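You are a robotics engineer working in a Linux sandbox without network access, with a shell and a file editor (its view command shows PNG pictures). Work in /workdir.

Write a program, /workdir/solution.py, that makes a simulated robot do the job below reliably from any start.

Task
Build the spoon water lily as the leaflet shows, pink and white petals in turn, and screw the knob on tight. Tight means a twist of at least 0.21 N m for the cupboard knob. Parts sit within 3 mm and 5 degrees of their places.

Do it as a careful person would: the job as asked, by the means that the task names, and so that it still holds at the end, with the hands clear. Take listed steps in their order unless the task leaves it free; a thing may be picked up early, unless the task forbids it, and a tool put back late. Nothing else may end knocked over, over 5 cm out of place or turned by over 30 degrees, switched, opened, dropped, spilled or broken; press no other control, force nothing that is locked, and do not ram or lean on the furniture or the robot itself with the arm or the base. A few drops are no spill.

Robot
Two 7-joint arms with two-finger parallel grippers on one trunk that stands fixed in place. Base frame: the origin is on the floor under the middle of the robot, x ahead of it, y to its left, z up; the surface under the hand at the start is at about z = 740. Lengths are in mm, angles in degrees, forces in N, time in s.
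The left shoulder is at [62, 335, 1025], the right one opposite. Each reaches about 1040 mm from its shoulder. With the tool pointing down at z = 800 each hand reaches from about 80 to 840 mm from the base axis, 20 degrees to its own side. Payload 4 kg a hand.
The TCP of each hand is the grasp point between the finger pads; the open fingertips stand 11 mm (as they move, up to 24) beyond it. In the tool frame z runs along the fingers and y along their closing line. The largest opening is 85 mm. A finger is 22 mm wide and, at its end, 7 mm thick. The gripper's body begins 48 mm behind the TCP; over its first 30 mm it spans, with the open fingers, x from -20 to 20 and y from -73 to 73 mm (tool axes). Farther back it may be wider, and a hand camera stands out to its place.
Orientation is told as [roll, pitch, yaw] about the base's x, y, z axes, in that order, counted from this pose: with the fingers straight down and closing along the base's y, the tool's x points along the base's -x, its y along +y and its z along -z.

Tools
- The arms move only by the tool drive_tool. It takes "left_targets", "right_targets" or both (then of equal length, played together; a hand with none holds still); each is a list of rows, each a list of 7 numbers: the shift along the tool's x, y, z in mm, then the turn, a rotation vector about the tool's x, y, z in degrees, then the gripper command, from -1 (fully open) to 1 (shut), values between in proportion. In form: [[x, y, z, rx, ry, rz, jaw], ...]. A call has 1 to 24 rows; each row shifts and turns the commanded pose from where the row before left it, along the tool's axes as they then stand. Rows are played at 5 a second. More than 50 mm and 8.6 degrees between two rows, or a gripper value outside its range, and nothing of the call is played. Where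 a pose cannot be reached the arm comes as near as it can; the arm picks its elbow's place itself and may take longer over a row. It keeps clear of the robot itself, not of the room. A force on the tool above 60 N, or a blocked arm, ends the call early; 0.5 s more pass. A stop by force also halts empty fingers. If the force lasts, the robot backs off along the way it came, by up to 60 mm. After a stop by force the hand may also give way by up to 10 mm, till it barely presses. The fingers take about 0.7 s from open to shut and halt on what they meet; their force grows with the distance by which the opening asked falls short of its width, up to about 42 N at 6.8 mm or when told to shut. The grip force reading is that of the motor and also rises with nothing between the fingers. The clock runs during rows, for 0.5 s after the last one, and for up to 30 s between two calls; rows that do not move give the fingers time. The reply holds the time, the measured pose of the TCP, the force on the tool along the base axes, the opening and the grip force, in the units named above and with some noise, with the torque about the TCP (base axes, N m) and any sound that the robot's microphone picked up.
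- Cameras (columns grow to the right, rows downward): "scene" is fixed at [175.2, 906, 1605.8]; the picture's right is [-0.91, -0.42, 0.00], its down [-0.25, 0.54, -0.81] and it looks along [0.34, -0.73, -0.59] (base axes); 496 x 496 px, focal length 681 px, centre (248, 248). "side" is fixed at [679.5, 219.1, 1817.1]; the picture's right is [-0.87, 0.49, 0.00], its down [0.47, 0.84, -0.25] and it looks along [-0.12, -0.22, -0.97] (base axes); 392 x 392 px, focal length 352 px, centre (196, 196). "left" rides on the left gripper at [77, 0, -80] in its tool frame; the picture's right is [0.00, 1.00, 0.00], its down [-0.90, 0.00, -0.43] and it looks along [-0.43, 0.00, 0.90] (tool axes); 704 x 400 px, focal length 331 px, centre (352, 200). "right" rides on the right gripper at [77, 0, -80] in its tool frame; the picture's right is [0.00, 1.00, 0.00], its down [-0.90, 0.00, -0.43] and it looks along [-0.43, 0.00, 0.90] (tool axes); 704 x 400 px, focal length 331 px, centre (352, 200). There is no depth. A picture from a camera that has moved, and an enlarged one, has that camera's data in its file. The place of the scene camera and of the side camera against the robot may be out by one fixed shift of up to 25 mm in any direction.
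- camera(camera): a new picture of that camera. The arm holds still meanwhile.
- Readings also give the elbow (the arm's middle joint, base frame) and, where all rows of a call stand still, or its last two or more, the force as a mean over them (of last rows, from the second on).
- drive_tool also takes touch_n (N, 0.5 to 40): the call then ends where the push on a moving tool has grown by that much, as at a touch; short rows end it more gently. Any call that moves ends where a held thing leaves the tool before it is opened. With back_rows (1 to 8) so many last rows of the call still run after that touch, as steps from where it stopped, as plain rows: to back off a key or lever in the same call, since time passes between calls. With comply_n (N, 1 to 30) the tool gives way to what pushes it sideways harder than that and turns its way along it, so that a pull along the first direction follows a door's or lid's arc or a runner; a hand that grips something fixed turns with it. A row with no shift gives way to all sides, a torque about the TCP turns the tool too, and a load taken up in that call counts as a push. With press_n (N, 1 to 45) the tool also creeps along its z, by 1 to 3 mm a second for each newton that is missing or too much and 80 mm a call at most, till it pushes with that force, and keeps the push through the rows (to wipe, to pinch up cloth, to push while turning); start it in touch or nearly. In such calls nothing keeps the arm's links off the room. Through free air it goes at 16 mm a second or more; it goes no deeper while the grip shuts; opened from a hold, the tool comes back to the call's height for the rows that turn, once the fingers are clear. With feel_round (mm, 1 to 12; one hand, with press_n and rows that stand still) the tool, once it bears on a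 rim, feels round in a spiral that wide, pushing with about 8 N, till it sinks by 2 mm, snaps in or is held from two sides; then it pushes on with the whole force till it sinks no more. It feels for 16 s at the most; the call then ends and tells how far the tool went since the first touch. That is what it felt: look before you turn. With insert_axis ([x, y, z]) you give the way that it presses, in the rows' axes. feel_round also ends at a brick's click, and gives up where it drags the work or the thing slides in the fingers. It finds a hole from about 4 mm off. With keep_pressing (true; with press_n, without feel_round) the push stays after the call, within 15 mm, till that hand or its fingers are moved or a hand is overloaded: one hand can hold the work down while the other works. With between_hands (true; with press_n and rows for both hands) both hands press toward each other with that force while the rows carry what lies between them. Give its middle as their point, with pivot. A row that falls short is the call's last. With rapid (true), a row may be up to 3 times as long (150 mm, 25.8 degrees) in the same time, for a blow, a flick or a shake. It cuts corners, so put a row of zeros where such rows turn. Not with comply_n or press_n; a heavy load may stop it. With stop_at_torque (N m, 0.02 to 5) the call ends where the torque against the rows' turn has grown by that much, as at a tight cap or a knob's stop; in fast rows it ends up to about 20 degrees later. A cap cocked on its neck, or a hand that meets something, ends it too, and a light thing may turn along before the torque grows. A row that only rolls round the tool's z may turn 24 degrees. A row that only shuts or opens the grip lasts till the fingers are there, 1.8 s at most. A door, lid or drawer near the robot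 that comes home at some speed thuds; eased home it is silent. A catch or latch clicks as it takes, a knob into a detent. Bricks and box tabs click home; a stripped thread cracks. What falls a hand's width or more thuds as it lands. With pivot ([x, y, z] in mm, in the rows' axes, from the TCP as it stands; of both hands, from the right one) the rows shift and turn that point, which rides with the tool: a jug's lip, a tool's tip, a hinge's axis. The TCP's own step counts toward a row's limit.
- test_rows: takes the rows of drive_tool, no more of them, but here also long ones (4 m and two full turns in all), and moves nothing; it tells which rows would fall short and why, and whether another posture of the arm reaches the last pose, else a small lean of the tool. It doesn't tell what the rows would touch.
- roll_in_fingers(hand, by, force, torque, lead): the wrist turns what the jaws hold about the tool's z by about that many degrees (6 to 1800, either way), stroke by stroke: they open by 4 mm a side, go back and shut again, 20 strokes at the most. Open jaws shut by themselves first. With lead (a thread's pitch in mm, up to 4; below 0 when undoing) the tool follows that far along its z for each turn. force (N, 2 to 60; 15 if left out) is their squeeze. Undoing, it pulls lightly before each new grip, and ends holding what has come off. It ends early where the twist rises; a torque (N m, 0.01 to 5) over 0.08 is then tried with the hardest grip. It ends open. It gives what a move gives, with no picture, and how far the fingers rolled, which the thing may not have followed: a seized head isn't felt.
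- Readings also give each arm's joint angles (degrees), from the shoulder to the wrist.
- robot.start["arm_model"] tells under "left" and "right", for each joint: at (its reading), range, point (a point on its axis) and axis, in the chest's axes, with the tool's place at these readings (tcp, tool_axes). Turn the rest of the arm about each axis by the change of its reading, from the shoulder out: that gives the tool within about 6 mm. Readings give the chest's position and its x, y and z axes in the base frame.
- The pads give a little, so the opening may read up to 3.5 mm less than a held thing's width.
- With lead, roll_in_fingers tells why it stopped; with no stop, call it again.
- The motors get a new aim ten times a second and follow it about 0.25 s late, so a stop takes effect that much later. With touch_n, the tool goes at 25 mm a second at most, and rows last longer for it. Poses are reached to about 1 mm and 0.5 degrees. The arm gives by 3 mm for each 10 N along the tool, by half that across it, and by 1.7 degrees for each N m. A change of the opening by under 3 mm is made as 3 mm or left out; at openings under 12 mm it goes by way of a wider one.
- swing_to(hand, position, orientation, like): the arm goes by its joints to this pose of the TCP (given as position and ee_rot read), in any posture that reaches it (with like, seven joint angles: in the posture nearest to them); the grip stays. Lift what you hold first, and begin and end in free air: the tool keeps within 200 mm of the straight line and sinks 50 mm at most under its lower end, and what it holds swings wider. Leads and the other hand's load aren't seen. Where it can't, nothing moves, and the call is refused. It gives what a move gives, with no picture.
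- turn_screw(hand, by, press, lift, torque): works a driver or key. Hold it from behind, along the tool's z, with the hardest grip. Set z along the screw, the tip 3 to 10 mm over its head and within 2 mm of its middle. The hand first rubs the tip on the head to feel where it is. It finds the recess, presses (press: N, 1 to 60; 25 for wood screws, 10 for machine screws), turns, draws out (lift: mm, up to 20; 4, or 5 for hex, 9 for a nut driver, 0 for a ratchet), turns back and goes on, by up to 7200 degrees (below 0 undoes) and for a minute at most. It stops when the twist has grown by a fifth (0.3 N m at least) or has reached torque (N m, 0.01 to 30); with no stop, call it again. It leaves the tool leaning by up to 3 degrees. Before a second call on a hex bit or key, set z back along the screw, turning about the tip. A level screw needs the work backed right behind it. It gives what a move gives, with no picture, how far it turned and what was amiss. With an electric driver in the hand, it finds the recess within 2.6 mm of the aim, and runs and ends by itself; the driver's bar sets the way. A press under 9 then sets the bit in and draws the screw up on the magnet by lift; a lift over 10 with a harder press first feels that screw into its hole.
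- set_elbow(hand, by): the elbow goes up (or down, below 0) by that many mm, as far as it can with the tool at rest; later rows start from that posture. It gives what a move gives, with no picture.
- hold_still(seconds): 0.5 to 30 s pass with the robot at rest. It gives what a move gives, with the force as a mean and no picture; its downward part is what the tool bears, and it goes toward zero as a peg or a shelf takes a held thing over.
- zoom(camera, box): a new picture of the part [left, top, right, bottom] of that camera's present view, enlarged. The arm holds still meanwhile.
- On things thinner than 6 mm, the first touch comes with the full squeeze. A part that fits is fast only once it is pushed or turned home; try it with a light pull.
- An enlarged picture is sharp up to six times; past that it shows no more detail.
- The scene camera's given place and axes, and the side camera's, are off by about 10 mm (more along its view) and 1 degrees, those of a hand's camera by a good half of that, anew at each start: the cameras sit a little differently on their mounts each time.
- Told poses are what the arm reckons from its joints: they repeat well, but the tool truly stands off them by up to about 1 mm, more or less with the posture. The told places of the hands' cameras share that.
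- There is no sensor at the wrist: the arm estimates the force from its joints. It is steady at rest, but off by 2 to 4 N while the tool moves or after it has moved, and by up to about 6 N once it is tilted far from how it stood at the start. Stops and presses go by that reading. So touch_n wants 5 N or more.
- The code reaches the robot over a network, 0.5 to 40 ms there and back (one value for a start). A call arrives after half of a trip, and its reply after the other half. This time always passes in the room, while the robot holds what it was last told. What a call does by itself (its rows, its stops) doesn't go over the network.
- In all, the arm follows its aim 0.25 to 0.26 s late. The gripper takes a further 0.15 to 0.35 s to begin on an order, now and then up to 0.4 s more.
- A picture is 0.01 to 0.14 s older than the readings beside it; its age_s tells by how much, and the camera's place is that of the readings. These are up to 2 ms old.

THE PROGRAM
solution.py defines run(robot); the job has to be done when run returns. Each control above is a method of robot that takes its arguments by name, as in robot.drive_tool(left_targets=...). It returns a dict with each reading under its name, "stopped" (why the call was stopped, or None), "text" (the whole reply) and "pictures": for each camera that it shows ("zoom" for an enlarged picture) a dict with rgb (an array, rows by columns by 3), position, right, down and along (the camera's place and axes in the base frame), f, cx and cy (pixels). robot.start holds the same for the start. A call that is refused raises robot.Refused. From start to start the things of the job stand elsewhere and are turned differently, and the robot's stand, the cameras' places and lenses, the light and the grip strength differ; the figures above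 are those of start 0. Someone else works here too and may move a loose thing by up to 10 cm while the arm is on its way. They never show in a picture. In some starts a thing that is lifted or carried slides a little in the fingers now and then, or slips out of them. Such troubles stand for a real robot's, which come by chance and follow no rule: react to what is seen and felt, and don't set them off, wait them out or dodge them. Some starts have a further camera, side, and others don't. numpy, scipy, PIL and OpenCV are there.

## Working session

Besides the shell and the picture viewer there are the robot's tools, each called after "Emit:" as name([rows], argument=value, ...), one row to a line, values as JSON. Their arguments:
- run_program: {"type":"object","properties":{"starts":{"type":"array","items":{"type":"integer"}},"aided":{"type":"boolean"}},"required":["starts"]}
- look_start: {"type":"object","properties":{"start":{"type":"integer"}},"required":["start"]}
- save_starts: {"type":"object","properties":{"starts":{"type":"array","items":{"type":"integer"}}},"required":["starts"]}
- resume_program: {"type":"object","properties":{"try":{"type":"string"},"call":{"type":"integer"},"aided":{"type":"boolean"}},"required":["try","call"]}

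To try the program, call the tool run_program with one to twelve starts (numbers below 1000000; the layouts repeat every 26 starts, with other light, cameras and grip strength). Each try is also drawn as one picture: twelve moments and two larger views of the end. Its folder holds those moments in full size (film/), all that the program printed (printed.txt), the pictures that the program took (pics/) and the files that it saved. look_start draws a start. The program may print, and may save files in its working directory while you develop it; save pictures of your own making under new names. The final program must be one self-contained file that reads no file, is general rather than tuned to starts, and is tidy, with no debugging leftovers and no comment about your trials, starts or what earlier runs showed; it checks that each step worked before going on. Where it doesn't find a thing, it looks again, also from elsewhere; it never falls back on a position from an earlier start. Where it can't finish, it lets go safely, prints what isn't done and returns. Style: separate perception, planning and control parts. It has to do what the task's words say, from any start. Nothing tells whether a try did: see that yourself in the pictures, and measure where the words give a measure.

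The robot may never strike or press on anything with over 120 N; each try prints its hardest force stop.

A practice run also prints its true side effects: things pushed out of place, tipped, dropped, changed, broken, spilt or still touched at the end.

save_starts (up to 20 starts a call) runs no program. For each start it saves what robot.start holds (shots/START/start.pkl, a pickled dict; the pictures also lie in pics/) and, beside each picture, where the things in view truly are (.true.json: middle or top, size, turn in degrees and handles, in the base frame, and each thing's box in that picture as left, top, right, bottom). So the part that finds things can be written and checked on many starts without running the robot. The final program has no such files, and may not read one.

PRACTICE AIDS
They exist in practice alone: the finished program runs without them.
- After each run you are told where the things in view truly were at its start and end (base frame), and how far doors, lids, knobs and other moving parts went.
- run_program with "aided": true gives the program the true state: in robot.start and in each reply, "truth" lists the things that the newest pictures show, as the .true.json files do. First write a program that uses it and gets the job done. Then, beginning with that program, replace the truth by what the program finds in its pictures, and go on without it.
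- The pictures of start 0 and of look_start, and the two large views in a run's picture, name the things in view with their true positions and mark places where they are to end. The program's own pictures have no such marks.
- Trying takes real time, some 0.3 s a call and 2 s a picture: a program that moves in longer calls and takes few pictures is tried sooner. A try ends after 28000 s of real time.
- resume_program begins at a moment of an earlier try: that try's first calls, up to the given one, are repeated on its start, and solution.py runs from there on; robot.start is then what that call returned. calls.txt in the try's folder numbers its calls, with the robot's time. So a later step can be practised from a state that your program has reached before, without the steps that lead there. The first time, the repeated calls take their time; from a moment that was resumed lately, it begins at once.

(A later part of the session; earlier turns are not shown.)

```bash
cd /workdir && sed -n 1,330p src/f_plan.py
```

```text
# ======================================================================================
# Planning: room for the hand
# ======================================================================================

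def surface_points(piece, spacing):
    points = [piece.points]
    for a, b, c in piece.points[ConvexHull(piece.points).simplices]:
        count = int(np.linalg.norm([a - b, b - c, c - a], axis=1).max() / spacing) + 1
        u, v = np.nonzero(np.add.outer(range(count + 1), range(count + 1)) <= count)
        points.append(a + np.outer(u / count, b - a) + np.outer(v / count, c - a))
    points = np.vstack(points)
    return points[np.unique((points / spacing).round(), axis=0, return_index=True)[1]]


@functools.cache
def hand_points(opening, coarse=False):
    """Points all over the hand; they lie closest at the fingertips."""
    points = []
    for piece in fingers_solid(opening).pieces + HAND_BODY.pieces:
        spacing = 20.0 if coarse else np.interp(piece.middle[2], [-200, -40, 0], [10, 6, 2.5])
        points += [piece.points, surface_points(piece, spacing)]
    return np.vstack(points).astype(np.float32)


def forearm_points(joints):
    """Points under the forearm, for each set of joint places."""
    axis = np.linspace(joints[:, 3], joints[:, 5], 4, axis=1)
    return (axis[:, :, None] + corners([-30, 30], [-30, 30], [-40])).reshape(len(joints), -1, 3)


MAP = Grid(*ROOM, 1.0)


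@functools.lru_cache(maxsize=200)
def relief(kind, pose):
    """The height of a thing over the cells that it covers: a window of the map for each piece."""
    pose, windows = np.reshape(pose, (4, 4)), []
    for piece in SHAPES[kind].pieces:
        points = place(pose, piece.points)
        first, last = MAP.cells(points.min(0)), MAP.cells(points.max(0)) + 1
        cells = Grid(MAP.low + first, MAP.low + last, 1.0).points(0.0)
        planes = piece.planes @ inverse(pose)
        upward = np.where(np.abs(planes[:, 2]) < 1e-6, 1e-6, planes[:, 2])
        levels = -(cells @ planes[:, :3].T + planes[:, 3]) / upward
        top, bottom = levels[..., upward > 0].min(2), levels[..., upward < 0].max(2)
        windows.append((tuple(map(slice, first, last)), np.where(top > bottom, top - TABLE, 0)))
    return windows


class Heights:
    """How high things stand over each cell of the table. A hand that is clear of these heights
    can go straight up."""

    # margins: aside, and above
    NONE, TIGHT, FAIR, ROOMY, WIDE, AMPLE = (0, -0.5), (1, 0.8), (3, 2.0), (7, 4.0), (30, 20.0), (70, 30.0)
    CROWDING = ((ROOMY, 0.0), (FAIR, 0.4), (TIGHT, 1.2), (NONE, 8.0))

    def __init__(self, ground, things):
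        self.top = cv2.resize(ground.heights, MAP.shape[::-1], interpolation=cv2.INTER_NEAREST)
        for thing in things:
            for window, heights in relief(thing.kind, tuple(thing.pose.flat)):
                np.maximum(self.top[window], heights, out=self.top[window])
        self.grown = {}

    def with_margin(self, margin):
        if margin not in self.grown:
            sideways, upward = margin
            shape = cv2.MORPH_ELLIPSE if 1 < sideways < 5 else cv2.MORPH_RECT
            top = cv2.dilate(self.top, cv2.getStructuringElement(shape, (2 * sideways + 1,) * 2))
            self.grown[margin] = TABLE + np.where(top > 0, top + upward, 1.0)
        return self.grown[margin]

    def room(self):
        """How far each cell is from anything that stands on the table."""
        return cv2.distanceTransform((self.top == 0).astype(np.uint8), cv2.DIST_L2, 5)

    def under(self, points, margin):
        cells = MAP.cells(points)
        return self.with_margin(margin)[cells[..., 0], cells[..., 1]]

    def clears(self, points, margin):
        """Whether all points along the last but one axis are free."""
        return (points[..., 2] > self.under(points, margin)).all(-1)

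    def crowding(self, tools, points):
        """For each tool pose: 0 with room to spare, more with less room, and inf with none."""
        costs = []
        for tool in np.asarray(tools, np.float32):
            placed = points @ tool[:3, :3].T + tool[:3, 3]
            costs.append(next((cost for margin, cost in self.CROWDING if self.clears(placed, margin)), np.inf))
        return np.array(costs, float)


# ======================================================================================
# Planning: ways to hold the parts, and their seats
# ======================================================================================

@dataclass(eq=False)
class Grasp:
    tool: np.ndarray            # in the thing's frame
    width: float
    opening: float              # on the way in
    cost: float
    firm: bool = True           # good for building the part in
    axial: bool = False         # the fingers slide on along their own length, not from above
    reach: float = 0.0          # how far they have to slide in under something

    def backed(self, tool, distance=0.0):
        return tool @ shift(0, 0, -self.reach - distance) if self.axial else raised(tool, distance)


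def pinch(point, width, pitch, past, roll=0.0):
    """Both tool poses that close along y with the fingertips some way past a point."""
    lean = shift(point) @ turn(X, roll) @ turn(Y, pitch)
    return [lean @ turn(Z, side) @ TOOL_DOWN @ shift(0, 0, past - fingertip(width)) for side in (0, 180)]


def spoon_grasps(spoon):
    """By the stem for the slot; only to move a spoon, also askew, by the bend, the tang or the bowl."""
    width, (length, breadth) = spoon.width, spoon.bowl_size
    usual, opening, grasps = 0.85 * width - 1, width + 8, []
    for along, pitch, roll in itertools.product(usual + np.array([-2, 0, 1.5, 3.5, 6]), range(-60, 61, 5),
                                                (0, -15, 15, -30, 30)):
        firm = roll == 0 and -30 <= pitch <= 45
        if firm or (along == usual and pitch % 10 == 0):
            cost = abs(pitch - 5) / 50 + abs(along - usual) / 15 + abs(roll) / 12
            grasps += [Grasp(tool, width, opening, cost, firm)
                       for tool in pinch(place(spoon.stem, along * X), width, pitch, 3.5 + abs(roll) / 9, roll)]
    for along, pitch, roll in itertools.product((-8, -5, 0), range(-70, 61, 10), (0, -20, 20)):
        grasps += [Grasp(tool, width, opening, 0.4 + abs(pitch) / 100 + abs(roll) / 12 + (along < -6), False)
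                   for tool in pinch(place(spoon.stem, along * X), width, pitch, 5.5 - along / 3 + abs(roll) / 9, roll)]
    for pitch in range(130, 300, 5):
        grasps += [Grasp(tool, width, opening, 0.5, False) for tool in pinch(8 * Z, width, pitch, 4.0)]
    pads = surface_points(Convex(corners([-11, 11], [-width, width], fingertip(width) - np.array([0, 40]))), 2.0)
    grasps = [grasp for grasp in grasps if spoon.pieces[-1].distance(place(grasp.tool, pads)).min() > -0.3]
    for pitch in range(-45, 30, 10):
        grasps += [Grasp(tool, breadth, breadth + 8, 2.5 + abs(pitch + 15) / 30, False)
                   for tool in pinch(place(spoon.bowl, -0.06 * length * X), breadth, pitch, 5.0)]
    return grasps


def round_grasps(width, depth, turns, firm_lean=30):
    """Across a round part, with the lowest corner of the pads at about that depth."""
    grasps = []
    for angle, lean in itertools.product(turns, range(-40, 41, 10)):
        aside = np.clip(lean / 4, -6, 6)
        point = (depth + (11 - abs(aside)) * abs(np.sin(np.radians(lean)))) * Z
        tool = turn(Z, angle) @ pinch(point, width, lean, 0.0)[0] @ shift(aside, 0, 0)
        grasps.append(Grasp(tool, width, width + 12, abs(lean) / 40, abs(lean) <= firm_lean))
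    return grasps


def righting_grasps(width, height, turns):
    """Across a round part from any side, to set it upright again."""
    return [Grasp(turn(Z, angle) @ pinch(height * Z, width, lean, past)[0] @ shift(aside, 0, 0), width,
                  min(width + 12, WIDEST), 1 + abs(wrap(lean)) / 40 + abs(aside) / 16 - past / 10, False)
            for angle, lean, past, aside in itertools.product(turns, range(48, 314, 5), (2, 6), (-8, 0, 8))]


def rod_grasps():
    """As low as the parts on the rod allow."""
    return [Grasp(turn(Z, angle) @ pinch(height * Z, 6, lean, 0.0)[0], 6.0, 18.0, height / 50 + abs(lean) / 40, False)
            for angle, height, lean in itertools.product(range(0, 360, 30), (51, 62, 75, 101, 104), (0, -10, 10))]


def rack_grasps(length):
    return [Grasp(turn(Z, 90) @ tool, 80.0, WIDEST, abs(along) / 100 + abs(lean) / 30, False)
            for along, lean in itertools.product(np.linspace(12 - length / 2, length / 2 - 12, 9), (0, -20, 20))
            for tool in pinch([along, 0, 10], 80, lean, 0.0)]


def tin_grasps():
    """By the sloping wall."""
    return [Grasp(turn(Z, angle) @ shift(50.4, 0, 9.0) @ turn(Y, 33.0) @ TOOL_DOWN @ turn(Z, side)
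                  @ shift(0, 0, -fingertip(9)), 4.0, 12.0, 0.0, axial=True)
            for angle in range(0, 360, 18) for side in (-90, 90)]


@functools.cache
def grasps_of(kind):
    if "spoon" in kind:
        return spoon_grasps(SHAPES[kind])
    around, lobes = range(0, 360, 30), range(0, 360, 45)
    flats = np.add(around, 7.5)     # a boss that is gripped between its flats turns in the fingers
    return {"tin": tin_grasps,
            "large hub": lambda: round_grasps(30, 23, flats, 20) + righting_grasps(76, 10, around),
            "small hub": lambda: round_grasps(24, 29, flats) + round_grasps(24, 35, flats, -1)
            + righting_grasps(56, 10, around),
            "disc": lambda: round_grasps(52, 4.5, around, 20) + righting_grasps(52, 6, around),
            "knob": lambda: round_grasps(31, 10, lobes, 0) + righting_grasps(31, 15.5, lobes),
            "stand": rod_grasps,
            "long rack": lambda: rack_grasps(230),
            "short rack": lambda: rack_grasps(146)}[kind]()


def firm_grasps(kind):
    return [grasp for grasp in grasps_of(kind) if grasp.firm]


def pushers(thing, way, level):
    """Ways to set the shut fingers down behind a spoon's bowl or bend, at a height over the table.
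    Their leading edge must be too low to ride over what it meets."""
    tips = corners([-11, 11], [-7, 7], [fingertip(0)])
    leans = np.vstack([np.zeros(3), *(ring(angle, 0, 8) for angle in (9, 18, 36, 52))])
    across, grasps = np.cross(Z, way), []
    for aim, aside in itertools.product([thing.centre, place(thing.pose, thing.solid.bend * Z)], (0, -7, 7)):
        points = thing.points[thing.points[:, 2] > TABLE + level + 1] - (aim + aside * across) * [1, 1, 0]
        points = points[np.abs(points @ across) < 13]
        if not len(points):
            continue
        first = (points @ way).min()
        met = points[points @ way < first + 10, 2].max()
        for lean, yaw in itertools.product(leans, range(0, 360, 90)):
            tool = turn(lean) @ turn(Z, heading(way) + yaw) @ TOOL_DOWN
            foot = place(tool, tips)
            spot = aim + (aside - (foot @ across).mean()) * across + (first - 6 - (foot @ way).max()) * way
            tool[:3, 3] = *spot[:2], TABLE + level - foot[:, 2].min()
            if place(tool, tips)[np.argsort(foot @ way)[2:], 2].max() < met - 2:
                cost = np.linalg.norm(lean) / 30 + abs(aside) / 12 + (0.3 if yaw % 180 == 0 else 0)
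                grasps.append(Grasp(inverse(thing.pose) @ tool, 0.0, 0.0, cost, False))
    return grasps


@dataclass(eq=False)
class Seat:
    """Where a part is to end; it comes straight down to there from some height."""
    pose: np.ndarray
    rise: float
    entry: float = 0.0          # the height at which it begins to go in
    base: Thing = None          # the thing that takes it
    slot: int = None
    cost: float = 0.0


STEPS = (["stand"], ["tin"], ["large hub"], ["pink spoon", "white spoon"], ["small hub"], ["teaspoon"],
         ["disc"], ["knob"])
PARTS = sum(STEPS, [])
SPOONS = [kind for kind in PARTS if "spoon" in kind]
STACK = {"tin": 22.0, "large hub": 24.0, "small hub": 56.0, "disc": 89.7, "knob": 109.0}
KNOB_TRAVEL, KNOB_LEAD = 6.0, 1.0
SLOT_DEPTHS = {"large hub": 16.0, "small hub": 14.3}


def slot_seat(hub, slot):
    depth = SLOT_DEPTHS[hub.kind]
    return Seat(hub.pose @ hub.solid.slots[slot] @ shift(0, 0, -depth), 40.0, depth, hub, slot)


def slot_of(spoon, hub):
    return int(np.argmin([np.linalg.norm((hub.pose @ slot - spoon.pose)[:3, 3]) for slot in hub.solid.slots]))


def white_heading(world):
    """The way in which a white petal points; a slot of the small hub is to stand in line with one."""
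    hub, = world.built("large hub")
    return heading((hub.pose @ hub.solid.slots[slot_of(world.built("white spoon")[0], hub)])[:, 0])


def misalignment(world):
    """By how much the small hub has to be turned."""
    hub, = world.built("small hub")
    return wrap(white_heading(world) - heading(hub.pose[:, 0]), 30)


def seats_for(kind, world):
    """The places in the lily that may take a part now."""
    if "spoon" in kind:
        hub, = world.built(hub_for(kind))
        taken = {slot_of(spoon, hub): spoon.kind for spoon in world.petals_of(hub)}
        return [slot_seat(hub, slot) for slot in range(len(hub.solid.slots)) if slot not in taken and (
            kind == "teaspoon" or all(((slot - other) % 2 == 0) == (kind == its) for other, its in taken.items()))]
    stand, = world.built("stand")
    first = white_heading(world) if kind == "small hub" else 0.0
    entry = ROD_TOP - STACK[kind]
    return [Seat(shift(stand.pose[:3, 3] + STACK[kind] * Z) @ turn(Z, first + angle), entry + 12, entry, stand)
            for angle in range(0, 360, 30)]


# ======================================================================================
# Planning: which hand takes which part, and where it puts it
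# ======================================================================================

PARKED = {"left": np.array([300.0, 380, 960]), "right": np.array([300.0, -380, 960])}
LILY_PULLS = np.vstack([ring(length, 0, 12) for length in (25, 45, 70, 100, 130)])


@dataclass
class Pick:
    hand: str
    thing: Thing
    grasp: Grasp
    seats: list                 # where the thing is wanted
    direct: bool                # or else it is first put down somewhere better
    cost: float
    pull: np.ndarray = None     # if given, the thing is not lifted but dragged by this much


class Planner:
    """Costs are small numbers for easy moves, and inf for what can't be done."""

    STEEPEST = 64.0             # the tool's greatest lean
    RACK_PLAY = 32.0            # how far a rack may be moved in all
    WORKABLE, PUSH, DETOUR, SHOVE = 3.0, 4.5, 6.0, 6.0

    def __init__(self, world, arms):
        self.world, self.arms = world, arms
        self.failures = {hand: [] for hand in arms}     # tool poses at which something went wrong
        self.lily_costs = {}

    def heights(self, *without):
        return Heights(self.world.ground, self.world.others(*without))

    def final_heights(self, *without):
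        """The same, with the lily as large as it will be."""
        finished = [Thing("finished lily", thing.pose) for thing in self.world.things if thing.kind == "stand"]
        return Heights(self.world.ground, self.world.others(*without) + finished)

    def lasting_heights(self):
        """The same, without the lily and its parts."""
        return self.heights(*self.world.lily, *self.world.lying(*PARTS))

    def reach(self, hand, paths, heights):
        """Postures along short paths of the tool, and their strain."""
        arm = self.arms[hand]
        postures, strain = arm.postures_along(paths)
        joints = arm.forward(np.nan_to_num(postures[:, -1]))[1]
        ends = np.stack([joints[:, 5], np.asarray(paths)[:, -1, :3, 3]], 1)
```

```bash
cd /workdir && sed -n 330,650p src/f_plan.py; cat src/f_route.py
```

```text
        ends = np.stack([joints[:, 5], np.asarray(paths)[:, -1, :3, 3]], 1)
        other = PARKED["left" if hand == "right" else "right"]
        free = (heights.clears(forearm_points(joints), Heights.WIDE)
                & (np.linalg.norm((ends - other)[..., :2], axis=2) > 230).all(1))
        return postures, np.where(free, strain, np.inf)

    def reaches(self, hand, tool):
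        return np.isfinite(self.reach(hand, [[tool]], self.heights())[1][0])

    def descents(self, tools, openings, rise, heights, hands=None):
        """The cost, for each hand and tool pose, of coming straight down to it."""
        tools, openings = np.asarray(tools), np.broadcast_to(openings, len(tools))
        costs = np.full((len(self.arms), len(tools)), np.inf)
        upright = np.flatnonzero(-tools[:, 2, 2] > np.cos(np.radians(self.STEEPEST)))
        paths = np.stack([shift(0, 0, rise) @ tools, tools], 1)
        for row, hand in enumerate(self.arms):
            if len(upright) and hand in (hands or self.arms):
                costs[row, upright] = self.reach(hand, paths[upright], heights)[1]
            for failure in self.failures[hand]:
                gaps = (tools - failure) / [1, 1, 1, 40]
                costs[row] += (np.linalg.norm(gaps, axis=(1, 2)) < 0.4) + (np.linalg.norm(gaps[..., 3], axis=1) < 0.6)
        for k in np.flatnonzero(np.isfinite(costs).any(0)):
            lean = angle_between(tools[k, :3, 2], -Z)
            costs[:, k] += heights.crowding([tools[k]], hand_points(round(openings[k])))[0] + (lean / 70) ** 4
        return costs

    def pick_costs(self, thing, grasps, heights):
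        """By hand and grasp."""
        pose = settled(thing.kind, thing.pose)
        tools, openings = [grasp.backed(pose @ grasp.tool) for grasp in grasps], [grasp.opening for grasp in grasps]
        return self.descents(tools, openings, 35.0, heights) + [grasp.cost for grasp in grasps]

    def seat_costs(self, grasps, seats, heights, hands=None):
        """By hand, grasp and seat."""
        tools = [seat.pose @ grasp.tool for grasp in grasps for seat in seats]
        openings = np.repeat([grasp.width for grasp in grasps], len(seats))
        costs = self.descents(tools, openings, seats[0].rise, heights, hands)
        return costs.reshape(len(self.arms), len(grasps), len(seats)) + [seat.cost for seat in seats]

    def best_seat(self, hand, load, width, seats):
        """The easiest of these seats for a thing as it is held, if it can be brought to any."""
        costs = self.seat_costs([Grasp(inverse(load.pose), width, width, 0.0)], seats, self.heights(), [hand])
        return seats[costs.min(0).argmin()] if np.isfinite(costs.min()) else None

    def pick_cost(self, hand, thing, grasp):
        return self.pick_costs(thing, [grasp], self.heights(thing))[list(self.arms).index(hand), 0]

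    def lily_cost(self, pull=np.zeros(3)):
        """The cost of the hardest seat that is still to be filled, if the lily were moved by so much."""
        stand, petals_lack = shift(pull) @ self.world.lily[0].pose, len(self.world.built("teaspoon")) < 6
        case = (*(stand[:2, 3] / 6).round(), petals_lack)
        if case not in self.lily_costs:
            heights = self.lasting_heights()
            costs = [0.0 if heights.clears(place(stand, ring(112, 55)), Heights.FAIR) else np.inf]
            tops = [Seat(raised(stand, STACK["knob"]) @ turn(Z, angle), 35.0) for angle in (0, 20)]
            costs.append(self.seat_costs(firm_grasps("knob"), tops, heights).min())
            if petals_lack and np.isfinite(costs).all():
                hubs = [raised(stand, STACK["small hub"]) @ turn(Z, angle) for angle in range(0, 360, 15)]
                grasps, slots = firm_grasps("teaspoon"), [slot_seat(Thing("small hub", hub), 0) for hub in hubs]
                placing = self.seat_costs(grasps, slots, heights).min(0)
                costs += list((placing.T + [grasp.cost for grasp in grasps]).min(1))
            self.lily_costs[case] = max(costs)
        return self.lily_costs[case]

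    def stand_pick(self):
        """The next move to get the lily to where the hands can work all round it; None if it is there,
        or can't be brought there."""
        if self.lily_cost() < self.WORKABLE:
            return None
        pulls = [pull for pull in LILY_PULLS if pull[0] < 1 and self.lily_cost(pull) < self.WORKABLE]
        return self.lily_move(sorted(pulls, key=lambda pull: self.lily_cost(pull) + np.linalg.norm(pull) / 60), 0.0)

    def lily_move(self, pulls, cost, spared=None):
        """The first of these moves of the lily that can be made, or the clearing of its way; or None."""
        stand, lasting = self.world.lily[0], self.lasting_heights()
        outline = place(stand.pose, np.vstack([ring(60, 2, 90), ring(105, 46, 60)]))
        for pull in pulls:
            swept = (outline + np.linspace(8 * unit(pull), pull, 8)[:, None]).reshape(-1, 3)
            if lasting.clears(swept, Heights.TIGHT) and self.lily_cost(pull) < max(self.WORKABLE, self.lily_cost()):
                blocking = [thing for thing in self.world.lying(*PARTS) if thing is not spared
                            and not Heights(self.world.ground, [thing]).clears(swept, Heights.FAIR)]
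                pick = (self.detour(blocking[0], [], False) if blocking
                        else self.drag_by(stand, grasps_of("stand"), pull, cost, self.world.lily))
                if pick:
                    return pick
        return None

    def lining_pick(self):
        """A way to grip the small hub on the rod if it has to be turned; or None."""
        hub = self.world.crown
        if hub.kind != "small hub" or abs(misalignment(self.world)) < 3:
            return None
        grasps = grasps_of(hub.kind)
        costs = self.pick_costs(hub, grasps, self.heights(hub))
        hand, grasp = np.unravel_index(costs.argmin(), costs.shape)
        return Pick(list(self.arms)[hand], hub, grasps[grasp], [], False, costs.min()) if costs.min() < 4 else None

    def clearing_pick(self):
        """A way to move a part aside that the petals would hem in; or None."""
        for thing in self.world.lying(*PARTS):
            if np.linalg.norm(thing.middle - self.world.lily[0].middle) < 200:
                now, then = (self.pick_costs(thing, firm_grasps(thing.kind), heights(thing)).min()
                             for heights in (self.heights, self.final_heights))
                pick = (then > now + 0.8 or then > 3) and self.detour(thing, [])
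                if pick:
                    return pick
        return None

    def next_pick(self, kinds, busy):
        """The best part of these kinds to take next, so that the later ones can be placed as well."""
        things = self.world.lying(*kinds)
        grasps = firm_grasps(kinds[0])
        allowed = {kind: seats_for(kind, self.world) for kind in kinds}
        seats = list({(seat.slot if seat.slot is not None else seat): seat
                      for kind in kinds for seat in allowed[kind]}.values())
        placing = self.seat_costs(grasps, seats, self.heights())
        change = np.array([0.0 if hand == busy else 0.3 for hand in self.arms])[:, None]
        totals = np.array([(self.pick_costs(thing, grasps, self.heights(thing)) + change)[..., None] + placing
                           for thing in things])
        direct = totals.min((1, 2))
        costs = np.minimum(direct, np.minimum(placing.min((0, 1)), 100) + self.DETOUR)
        pairs = self.assignment(things, seats, allowed, costs)
        for row, column in sorted(pairs, key=lambda pair: costs[pair]):
            thing, seat, cost = things[row], seats[column], costs[row, column]
            if cost == direct[row, column]:
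                hand, grasp = np.unravel_index(totals[row, ..., column].argmin(), placing.shape[:2])
                return Pick(list(self.arms)[hand], thing, grasps[grasp], [seat], True, cost)
            pick = self.detour(thing, seats if seat.slot is None else [seat])
            if pick:
                return pick
        return None

    @staticmethod
    def assignment(things, seats, allowed, costs):
        """Pairs of a part and a seat. Petals of two colours may begin at the even or the odd slots."""
        options = []
        for parity in (0, 1):
            fitting = np.array([[seat.slot is None or (
                seat.slot in [other.slot for other in allowed[thing.kind]]
                and (len(allowed) == 1 or (seat.slot % 2 == parity) == (thing.kind == "pink spoon")))
                for seat in seats] for thing in things])
            table = np.where(fitting, costs, 1e4)
            pairs = list(zip(*linear_sum_assignment(table)))
            options.append((sum(table[pair] for pair in pairs), [pair for pair in pairs if fitting[pair]]))
        return min(options)[1]

    def free_spots(self, radius, heights, count=4):
        """Bare places of the table, away from its edges, that both hands reach well."""
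        room = heights.room[::10, ::10]
        points = Grid(*ROOM, 10.0).points(TABLE) - [4.5, 4.5, 0]
        inset = self.world.ground.inset(points)
        merit = (np.minimum(room, radius + 60) - 0.2 * np.linalg.norm(points[..., :2] - [480, 0], axis=2)
                 + 0.5 * np.minimum(inset, 220))
        merit[(room < radius + 10) | (inset < 130)] = -np.inf
        spots = []
        while len(spots) < count and np.isfinite(merit.max()):
            spots.append(points[np.unravel_index(merit.argmax(), merit.shape)])
            merit[np.linalg.norm(points - spots[-1], axis=2) < 110] = -np.inf
        return spots

    def rests(self, kind, tips, grasps, wanted, moved):
        """Ways to put a part down, with what it then costs to bring it to a wanted seat by one of the grasps.
        Let go with any of the tips, it comes to lie with the first one."""
        placing = self.seat_costs(grasps, wanted, self.heights(moved)).min(2) if wanted else np.inf
        if np.isinf(placing).all():
            placing = np.zeros((len(self.arms), len(grasps)))
        useful = np.unique(np.argsort(placing + [grasp.cost for grasp in grasps], axis=1)[:, :12])
        heights, seats = self.final_heights(moved), []
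        for spot, angle in itertools.product(self.free_spots(SHAPES[kind].radius, heights), range(0, 360, 45)):
            poses = [turn(Z, angle) @ tip for tip in tips]
            poses = [shift(*(spot - place(pose, SHAPES[kind].middle))[:2], -height_over_table(kind, pose)) @ pose
                     for pose in poses]
            picking = self.pick_costs(Thing(kind, poses[0]), [grasps[k] for k in useful], heights)
            cost = (picking + placing[:, useful]).min()
            seats += [Seat(pose, 35.0, cost=cost + angle_between(pose[:3, 2], poses[0][:3, 2]) / 20) for pose in poses]
        return seats

    def resting_seats(self, kind, wanted, moved=None):
        """Sets of ways to put a part down, the best set first: upright; for a round part, so askew that it
        falls upright; and toppled, but with room to be turned over."""
        def pitched(*pitches, spins=(0,)):
            return [turn(Y, pitch) @ turn(Z, spin) for pitch in pitches for spin in spins]

        def from_above(pitch):
            return [grasp for grasp in grasps_of(kind) if (turn(Y, pitch) @ grasp.tool)[2, 2] < -0.55]

        tips = pitched(25, 5, 50, 72, 88) if "spoon" in kind else pitched(0)
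        upright = self.rests(kind, tips, firm_grasps(kind), wanted, moved)
        yield upright
        if "spoon" in kind:
            steep = [seat for seat in upright[:80] if tilt_of(seat.pose) > 60]
            yield self.rests(kind, pitched(193.5, 170, 215), from_above(193.5), steep, moved)
        else:
            spins = range(0, 360, 45 if kind == "knob" else 30)
            yield self.rests(kind, tips + pitched(20, 45, 56, 61, 66, spins=spins), firm_grasps(kind), wanted, moved)
            for pitch in LOOKS[kind].topples:
                yield self.rests(kind, pitched(pitch, spins=spins), from_above(pitch), [], moved)

    def detour(self, thing, wanted, may_shove=True):
        """The best way to move a part that can't be brought to its seat as it lies; or None."""
        grasps = grasps_of(thing.kind)
        picking = self.pick_costs(thing, grasps, self.heights(thing))
        picks = self.relays(thing, grasps, wanted) or self.relays(thing, self.grasps_under_board(thing), wanted)
        hemmed_in = not picks or (picking - [grasp.cost for grasp in grasps]).min() > 2
        if "spoon" in thing.kind and (hemmed_in or picking.min() > 1.5):
            picks += self.pushes(thing)
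        if hemmed_in and may_shove and all(pick.cost > self.SHOVE for pick in picks):
            picks += self.shoves(thing)
        return min(picks, key=lambda pick: pick.cost, default=None)

    def shoves(self, thing):
        """Ways to move a neighbour away from a part that it hems in: the lily, a rack or another part."""
        def gap(group, pull=np.zeros(3)):
            cells = MAP.cells(thing.points[::3] - pull)
            return rooms[group][cells[:, 0], cells[:, 1]].min()

        groups = [tuple(self.world.lily)] + [(other,) for other in self.world.loose if other is not thing]
        rooms = {group: Heights(Ground(), group).room for group in groups
                 if np.linalg.norm(group[0].middle - thing.middle) < 230}
        picks = []
        for group in (group for group in rooms if gap(group) < 45):
            other, freed = group[0], self.pick_costs(thing, grasps_of(thing.kind), self.heights(thing, *group)).min()
            cost = self.SHOVE + min(freed, 6) / 2
            if other.kind == "stand":
                away = [pull for pull in LILY_PULLS if gap(group, pull) > gap(group) + 15]
                away.sort(key=lambda pull: 0.2 * np.linalg.norm(pull) - min(gap(group, pull), 60))
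                pick = self.lily_move(away, cost - 2, thing)
            elif "rack" in other.kind:
                away = [pull for pull in ring(25, 0, 12) if gap(group, pull) > gap(group) + 12]
                pick = self.rack_move(other, sorted(away, key=lambda pull: -gap(group, pull)), cost - 1)
            else:
                pick = self.detour(other, [], False)
            picks += [replace(pick, cost=max(pick.cost, cost))] if pick else []
        return picks

    def rack_move(self, rack, pulls, cost):
        """The first of these small moves of a rack that can be made; or None."""
        others = self.heights(rack, *self.world.lying(*SPOONS), *self.world.lily[1:])
        outline = place(rack.pose, surface_points(rack.solid.pieces[0], 8.0) * [1, 1, 0] + 2 * Z)
        allowed = (pull for pull in pulls if np.linalg.norm(self.world.moved[rack.kind] + pull) < self.RACK_PLAY
                   and others.clears(outline + pull, Heights.TIGHT))
        return next(filter(None, (self.drag_by(rack, grasps_of(rack.kind), pull, cost) for pull in allowed)), None)

    def grasps_under_board(self, thing):
        """Ways to reach for a part that lies under one end of the leaflet's leaning board, and to draw it out."""
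        def is_free(points):
            return (heights.clears(points[:, None], Heights.TIGHT) | under_board(leaflet, points)).all()

        heights, grasps = self.heights(thing), []
        for leaflet, grasp in itertools.product(self.world.fixed, grasps_of(thing.kind)):
            tool = settled(thing.kind, thing.pose) @ grasp.tool
            reach = next((reach for reach in (25, 50, 75)
                          if heights.clears(thing.points - reach * tool[:3, 2], Heights.FAIR)), None)
            if reach and all(is_free(place(tool, hand_points(round(grasp.opening)) - back * Z))
                             for back in range(0, reach, 10)):
                grasps.append(replace(grasp, cost=grasp.cost + reach / 25, firm=False, axial=True, reach=reach))
        return grasps

    def relays(self, thing, grasps, wanted):
        """For each hand the best of these ways to take a part and put it down better."""
        heights, picks = self.heights(thing), []
        picking = self.pick_costs(thing, grasps, heights) if grasps else np.inf
        for rests in self.resting_seats(thing.kind, wanted, thing) if np.isfinite(picking).any() else []:
            for row, hand in enumerate(self.arms):
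                best = [k for k in np.argsort(picking[row]) if np.isfinite(picking[row, k])]
                for some in (best[first:first + 10] for first in range(0, len(best), 10)):
                    placing = self.seat_costs([grasps[k] for k in some], rests, heights, [hand])
                    costs = picking[row, some] + placing[row].min(1)
                    if np.isfinite(costs.min()):
                        picks.append(Pick(hand, thing, grasps[some[costs.argmin()]], wanted, False, costs.min()))
                        break
            if any(pick.cost < picking.min() + self.DETOUR for pick in picks):
                break
        return picks

    def pushes(self, thing):
        """Ways to push a spoon that is hemmed in over the table, to where it has more room."""
        def merit(pull):
            cells = MAP.cells(spine + pull)
            return (min(room[cells[:, 0], cells[:, 1]].min(), 55) - 0.1 * np.linalg.norm(pull) - 0.05 * pull[0]
                    + 0.3 * min(self.world.ground.inset(thing.centre + pull) - 130, 0))

        def is_free(pull):
            return low.clears(spine + np.linspace(10 * unit(pull), pull, 20)[:, None], Heights.NONE).all()

        bend = place(thing.pose, thing.solid.bend * Z)
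        spine = np.vstack([np.linspace(bend, thing.centre + 0.3 * (thing.centre - bend), 6),
                           place(thing.pose, [2, 0, thing.solid.bend / 2])])
        spine[:, 2] = np.maximum(spine[:, 2] + 2, TABLE + 8)
        room = self.final_heights(thing).room
        low, picks = self.heights(*self.world.lying(*SPOONS), *self.world.lily[1:]), []
        pulls = [max(filter(is_free, np.outer((30, 50, 75, 100, 130), way)), key=merit, default=0 * way)
                 for way in ring(1, 0, 32)]
        for pull in sorted(pulls, key=merit, reverse=True):
            cost = self.PUSH + (50 - merit(pull)) / 25
            if merit(pull) > merit(0 * pull) + 3 and all(cost + 0.5 < pick.cost for pick in picks):
                grasps = [grasp for level in (2.0, RACK_HEIGHT + 2) for grasp in pushers(thing, unit(pull), level)]
                picks += filter(None, [grasps and self.drag_by(thing, grasps, pull + 6 * unit(pull), cost)])
        return picks

    def drag_by(self, thing, grasps, pull, cost, riders=()):
        """The best of these grasps for one pull or push; or None."""
        heights, opening = self.heights(thing, *riders), grasps[0].opening
        tools, body = thing.pose @ np.array([grasp.tool for grasp in grasps]), hand_points(round(opening))
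        crowding = self.heights(thing if opening else None).crowding(tools, body)
        for share in np.linspace(1, 0, 7):
            free = crowding < 5
            crowding[free] = np.maximum(crowding[free], heights.crowding(shift(share * pull) @ tools[free], body))
        costs = crowding + [cost + grasp.cost for grasp in grasps]
        best = [k for k in np.argsort(costs)[:60] if crowding[k] < 5]
        if not best:
            return None
        strains = [self.descents(ends, opening, 35.0, heights) - heights.crowding(ends, body)
                   for ends in (tools[best], shift(pull) @ tools[best])]
        costs = costs[best] + np.mean(strains, axis=0)
        hand, grasp = np.unravel_index(costs.argmin(), costs.shape)
        if np.isfinite(costs.min()):
            return Pick(list(self.arms)[hand], thing, grasps[best[grasp]], [], False, costs.min(), pull)
        return None


# ======================================================================================
# Planning: ways through the free air
# ======================================================================================

def camera_pose(eye, target, top):
    """Looking from the eye at the target, with the picture's top toward that side."""
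    along = unit(np.array(target, float) - eye)
    right = unit(np.cross(along, top))
    return frame(np.c_[right, np.cross(along, right), along], eye)


def looking_down(point, height, yaw, aside=0.0, up=15.0):
    """The tool's pose with its camera straight over a point, which shows off the picture's middle."""
    return shift(point + height * Z) @ turn(Z, yaw) @ turn(X, 180 - up) @ turn(Y, aside) @ inverse(CAMERA_MOUNT)


class Router:
    """Ways for one hand. Its body is given by points in the tool's frame, a held thing's included."""

    CRUISE, CARRY = TABLE + 135, TABLE + 65
    LIFT = np.array([0, -1.0, 0, 0, 0, 0, 0])
    FOLD = np.array([0, -1.0, 0, 1.5, 0, -0.5, 0])
    LONGEST_SWING = np.array([45, 45, 45, 45, 45, 45, 150])

    def __init__(self, arm, body, heights, laden):
        self.arm, self.body, self.heights, self.laden = arm, body, heights, laden

    def rise_from(self, tool):
        """The way up to cruising height. A load is carried lower where nothing high is near, not to fall far."""
        points = place(tool, self.body)
        needed = np.clip(self.heights.under(points, Heights.AMPLE), self.CARRY, self.CRUISE)
        return max(((needed if self.laden else self.CRUISE) - points[:, 2]).max(), 0)

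    def line_is_free(self, first, last, margin):
        count = int(np.linalg.norm((last - first)[:3, 3]) / 8) + 1
        return all(self.heights.clears(place(blend(first, last, k / count), self.body), margin)
                   for k in range(1, count + 1))

    def overhead(self, path):
        """The pose at cruising height that leads straight to a path, and the posture there; or None."""
        tool, rise = path[0], self.rise_from(path[0])
        inward = unit((self.arm.shoulder - tool[:3, 3]) * [1, 1, 0])
        tops = [shift(share * rise * (Z + slant * inward)) @ tool
                for share, slant in ((1, 0), (1, 0.2), (1, 0.5), (0.6, 0), (0.6, 0.5), (0.3, 0), (0, 0))]
        postures, strain = self.arm.postures_along([[top, *path] for top in tops])
        for k in np.argsort(strain + 0.5 * np.arange(len(tops))):
            if np.isfinite(strain[k]) and (k == 0 or self.line_is_free(tool, tops[k], Heights.TIGHT)):
                return tops[k], postures[k, 0]
        return None

    def swing_is_free(self, postures, margin):
        between = np.vstack([np.linspace(a, b, int(np.abs(b - a).max() / 2) + 2)
                             for a, b in zip(postures, postures[1:])])
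        tools, joints, _, _ = self.arm.forward(between)
        bodies = self.body @ tools[:, :3, :3].transpose(0, 2, 1) + tools[:, None, :3, 3]
        points = np.hstack([bodies, forearm_points(joints)])
        if margin == Heights.NONE:
            points = points[:, self.heights.clears(points[0, :, None], margin)]
        floor, room = min(self.CRUISE, *bodies[[0, -1], :, 2].min(1)) - 12, self.arm.wall_room(between)
        return (bodies[..., 2].min() > floor and room.min() > min(room[0], room[-1], 95) - 25 + margin[0] / 2
                and self.heights.clears(points, margin).all())

    def swings(self, first, last):
        """The postures through which the arm gets from one posture to another; or None."""
        plain = [[]] + [[first + share * (last - first) + size * way for share in shares]
                        for size in (3, 6, 9, 12, 20, 30) for shares in ([0.5], [0], [1], [0, 1])
                        for way in (self.LIFT, self.FOLD)]
        plain.sort(key=lambda detour: self.arm.forward(np.array([first, *detour, last]))[0][:, 2, 3].max())
        chance = np.random.default_rng(0)
        odd = [[first + chance.uniform() * (last - first) + size * chance.normal(size=7)]
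               for size in np.linspace(5, 40, 500)]
        for margin, detour in itertools.chain(itertools.product((Heights.WIDE, Heights.ROOMY, Heights.NONE), plain),
                                              itertools.product((Heights.ROOMY, Heights.NONE), odd)):
            postures = [first, *detour, last]
            if all((self.arm.room(posture) > -4).all() for posture in detour) and self.swing_is_free(postures, margin):
                return [posture for a, b in zip(postures, postures[1:])
                        for posture in np.linspace(a, b, int((np.abs(b - a) / self.LONGEST_SWING).max()) + 2)[1:]]
        return None

    def ranked(self, tools, posture, costs=0.0):
        """Of some poses in the free air those that the arm reaches, the best first, weighing in the way there."""
        postures, strain = self.arm.postures_along(np.array(tools)[:, None])
        costs = costs + strain / 3 + np.nan_to_num(np.abs(postures[:, 0] - posture).max(1)) / 400
        return (tools[k] for k in np.argsort(costs)
                if np.isfinite(costs[k]) and self.heights.clears(place(tools[k], self.body), Heights.ROOMY))
```

```bash
cd /workdir && cat src/g_hand.py src/i_job.py
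```

```text
# ======================================================================================
# Control: one hand's moves, grip and camera
# ======================================================================================

class Setback(Exception):
    """A step has not worked; the job may go on after a new look."""


class NoWay(Setback):
    """The arm can't get to where it is wanted."""


def expect(condition, otherwise, setback=Setback):
    if not condition:
        raise setback(otherwise)


class Hand:
    """One arm of the robot, as it last reported itself."""

    GIVE = 1.7                  # degrees for each N m

    def __init__(self, robot, name, readings, ground):
        self.robot, self.name, self.readings = robot, name, readings
        self.arm = Arm(robot.start, name, ground)
        self.mount, self.side = CAMERA_MOUNT, np.sign(PARKED[name][1])
        self.jaw = 1 - 2 * min(self.opening / WIDEST, 1)
        self.lens = robot.start["pictures"][name]

    def reading(self, what):
        return self.readings[f"{self.name}_{what}"]

    @property
    def pose(self):
        return pose_from_reading(self.reading("position"), self.reading("ee_rot"))

    @property
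    def posture(self):
        return np.array(self.reading("joint angles"))

    @property
    def wrist_roll(self):
        """How far the last joint stands from its middle, counted about the tool's z."""
        return self.posture[6] * np.sign(self.arm.axes[6] @ self.arm.tool[:3, 2])

    @property
    def opening(self):
        return float(self.reading("width"))

    @property
    def downward(self):
        """Straight down, in the tool's axes."""
        return (-self.pose[2, :3]).tolist()

    def call(self, control, **arguments):
        try:
            reply = getattr(self.robot, control)(**arguments)
        except self.robot.Refused as refusal:
            raise NoWay(f"{control} was refused: {refusal}") from refusal
        self.readings.update(reply)
        return reply

    def play(self, rows, **options):
        """Plays rows of six numbers with the present grip; returns why they were stopped, if so."""
        rows = [[*map(float, row), self.jaw] for row in rows]
        for first in range(0, len(rows), 24):
            reply = self.call("drive_tool", **{f"{self.name}_targets": rows[first:first + 24]}, **options)
            if reply["stopped"]:
                return reply["stopped"]
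        return None

    def line(self, target, pace=30.0, still=0, **options):
        """Moves the tool straight to a pose, by at most pace mm a row, then rests some rows."""
        way = inverse(self.pose) @ target
        count = int(max(np.linalg.norm(way[:3, 3]) / pace, np.linalg.norm(rotation_vector(way)) / 7)) + 1
        stations = [blend(np.eye(4), way, k / count) for k in range(count + 1)]
        steps = [inverse(a) @ b for a, b in zip(stations, stations[1:])]
        return self.play([[*step[:3, 3], *rotation_vector(step)] for step in steps] + [[0] * 6] * still, **options)

    def settle(self, target, point=(0, 0, 0), tolerance=0.4):
        """Corrects the tool's pose till a point that rides on it is where the target puts it."""
        for _ in range(5):
            miss = np.linalg.norm(place(self.pose, point) - place(target, point))
            if miss < tolerance and np.linalg.norm(rotation_vector(inverse(self.pose) @ target)) < 0.6:
                break
            self.line(blend(self.pose, target, 1.0 if miss > 2 else 0.75), pace=10, still=2)

    def move(self, target, **options):
        """A straight move that should meet nothing."""
        if np.linalg.norm(target - self.pose) > 0.05:
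            stopped = self.line(target, **options)
            expect(not stopped, f"a move was stopped: {stopped}")

    def swing(self, posture, target=None, halvings=3):
        """Goes by the joints to a posture, in shorter swings if need be."""
        target = self.arm.forward(posture[None])[0][0] if target is None else target
        position, orientation = reading_from_pose(target)
        try:
            stopped = self.call("swing_to", hand=self.name, position=position, orientation=orientation,
                                like=posture.tolist())["stopped"]
            expect(not stopped, f"a swing was stopped: {stopped}")
        except NoWay:
            if not halvings:
                raise
            self.swing((self.posture + posture) / 2, None, halvings - 1)
            self.swing(posture, target, halvings - 1)

    def rest(self, seconds=0.5):
        self.call("hold_still", seconds=seconds)

    def grip(self, opening):
        jaw = float(np.clip(1 - 2 * opening / WIDEST, -1, 1))
        if jaw != self.jaw:
            self.jaw = jaw
            self.play([[0] * 6])

    def roll(self, **arguments):
        """Turns what is between the fingers stroke by stroke; returns how far, and why that stopped, if so."""
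        reply = self.call("roll_in_fingers", hand=self.name, **arguments)
        self.jaw = 1 - 2 * self.opening / WIDEST
        return abs(reply["fingers rolled"]), reply["stopped"]

    def twists(self, step):
        """Rolls the wrist on by steps; after each, yields the torque against it. That is the mean of two rough
        measures, the arm's own estimate and how far it gives, and has an offset."""
        aim = self.pose
        while True:
            self.play([[0, 0, 0, 0, 0, step]] + [[0] * 6] * 2)
            aim = aim @ turn(Z, step)
            behind = rotation_vector(inverse(self.pose) @ aim)[2]
            yield (behind / self.GIVE - self.pose[:3, 2] @ self.reading("ft_torque")) / 2

    def view_from(self, picture, tool=None):
        return View(picture, self.pose if tool is None else tool, self.mount, fingers_solid(round(self.opening)))

    def look(self, points=None, margin=6.0):
        """A picture of the hand's camera, enlarged on the given points with a margin in mm."""
        self.rest()
        whole = self.view_from(self.lens)
        if points is not None:
            pixels = np.clip(whole.project(points), 0, whole.size)
            span = np.ptp(pixels, axis=0) + 2 * margin * whole.scale_at(np.mean(points, axis=0))
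            size = whole.size * max((span / whole.size).max(), 1 / 6)
            if size[0] < 0.9 * whole.size[0]:
                first = np.clip((pixels.min(0) + pixels.max(0) - size) / 2, 0, whole.size - size)
                box = [*first.tolist(), *(first + size).tolist()]
                return self.view_from(self.robot.zoom(camera=self.name, box=box)["pictures"]["zoom"])
        return self.view_from(self.robot.camera(camera=self.name)["pictures"][self.name])

    def look_sharply(self):
        """The whole picture of the hand's camera, put together from enlarged quarters."""
        self.rest()
        picture = self.robot.camera(camera=self.name)["pictures"][self.name]
        height, width = (side // 2 for side in picture["rgb"].shape[:2])
        boxes = [[left, top, left + width, top + height] for top in (0, height) for left in (0, width)]
        tiles = [self.robot.zoom(camera=self.name, box=box)["pictures"]["zoom"] for box in boxes]
        return self.view_from(sharpened(picture, tiles))


# ======================================================================================
# The job
# ======================================================================================

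class GiveUp(Exception):
    """The job can't be finished."""


class Job(Handler):
    """The leaflet's steps in their order."""

    PATIENCE = 14               # moves and tries for one part
    VANTAGES = [np.array([x, y, TABLE]) for y in (-450, -150, 150, 450) for x in (400, 720)]

    def __init__(self, robot):
        super().__init__(robot)
        self.linings_left = 3

    def lacking(self, kinds):
        return [kind for kind in kinds if len(self.world.built(kind)) < LOOKS[kind].count]

    def next_kinds(self):
        return next(filter(None, map(self.lacking, STEPS)), [])

    def do(self):
        while self.next_kinds():
            self.persist(self.advance)
        if self.twist < self.TIGHT:
            raise GiveUp("the knob does not get tight")

    def persist(self, step):
        """Repeats a step till it tells that it has worked."""
        for _ in range(self.PATIENCE):
            try:
                if step():
                    return
            except (Setback, ValueError, cv2.error) as setback:     # the last two: a picture that is of no use
                print(f"Trying again: {setback}.")
                self.recover()
        raise GiveUp("a step keeps failing")

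    def recover(self):
        self.hand.rest(1.0)
        if self.aim is not None:
            self.planner.failures[self.hand.name].append(self.aim)
            self.aim = None
        if self.world.held and not self.is_holding():
            self.lost_at = place(self.hand.pose, self.world.held.centre) * [1, 1, 0] + (TABLE + 10) * Z
            self.world.held = None

    def advance(self):
        """One move toward the next part's being built in; returns whether it is."""
        world, kinds, built = self.world, self.next_kinds(), len(self.world.lily)
        if world.held:
            return self.deliver(seats_for(world.held.kind, world) if world.held.kind in kinds else [])
        self.find(kinds)
        if kinds == ["stand"]:
            world.lily = world.lying("stand")
            world.forget(world.crown)
        if len(world.lily) > built:
            return True
        pick = self.choose_pick(kinds)
        if pick.pull is not None:
            (self.drag if pick.grasp.width else self.push)(pick)
        elif pick.thing in world.lily:
            self.linings_left -= 1
            self.line_up(pick)
        else:
            self.take(pick)
            self.firm &= pick.direct
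            return self.deliver(pick.seats)
        return False

    def deliver(self, wanted):
        """Builds the held part in, or else puts it down at a better place."""
        if wanted and self.firm and self.build_in(wanted):
            return True
        self.put_down(wanted)
        return False

    def choose_pick(self, kinds):
        pick = (self.planner.stand_pick()
                or (self.linings_left and self.planner.lining_pick())
                or (self.world.built("large hub") and self.planner.clearing_pick())
                or self.planner.next_pick(kinds, self.hand.name))
        if not pick:
            self.lose(self.world.lying(*kinds)[0], "can't be taken as it seems to lie")
        return pick

    def find(self, kinds):
        """Looks for what has been lost, and makes sure that all parts of these kinds are known."""
        def lacks(some):
            return sorted(set(some) & set(self.world.missing()))

        if self.world.ground.edges is None:
            self.survey()
        if self.lost_at is not None:
            if self.world.lily and np.linalg.norm((self.lost_at - self.world.crown.centre)[:2]) < 100:
                for kind in lacks(kinds):
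                    self.confirm(kind, seats_for(kind, self.world), [])
            for point in [self.lost_at, *(self.lost_at + ring(130, 0, 4))]:
                if lacks(PARTS):
                    self.look_over(point)
            self.lost_at = None
        for point in self.world.ground.unknown_places()[:4] + self.VANTAGES:
            if lacks(kinds):
                self.look_over(point, 340.0)
        if lacks(kinds):
            self.world.vanished.clear()
            self.survey()
        if lacks(kinds):
            raise GiveUp(f"a {lacks(kinds)[0]} is nowhere to be seen")

    def withdraw(self):
        """Puts down what the hand holds, and clears the table; returns whether that is done."""
        if self.world.held:
            self.put_down([])
        self.park()
        return True


def run(robot):
    job = Job(robot)
    try:
        job.do()
        print(f"The lily is built, and its knob is tightened with about {job.twist:.2f} N m.")
    except GiveUp as reason:
        print(f"Stopped: {reason}. Not built in: {', '.join(job.lacking(PARTS)) or 'nothing'}.")
    try:
        job.persist(job.withdraw)
    except GiveUp:
        print("The hand could not be brought to its side.")
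```

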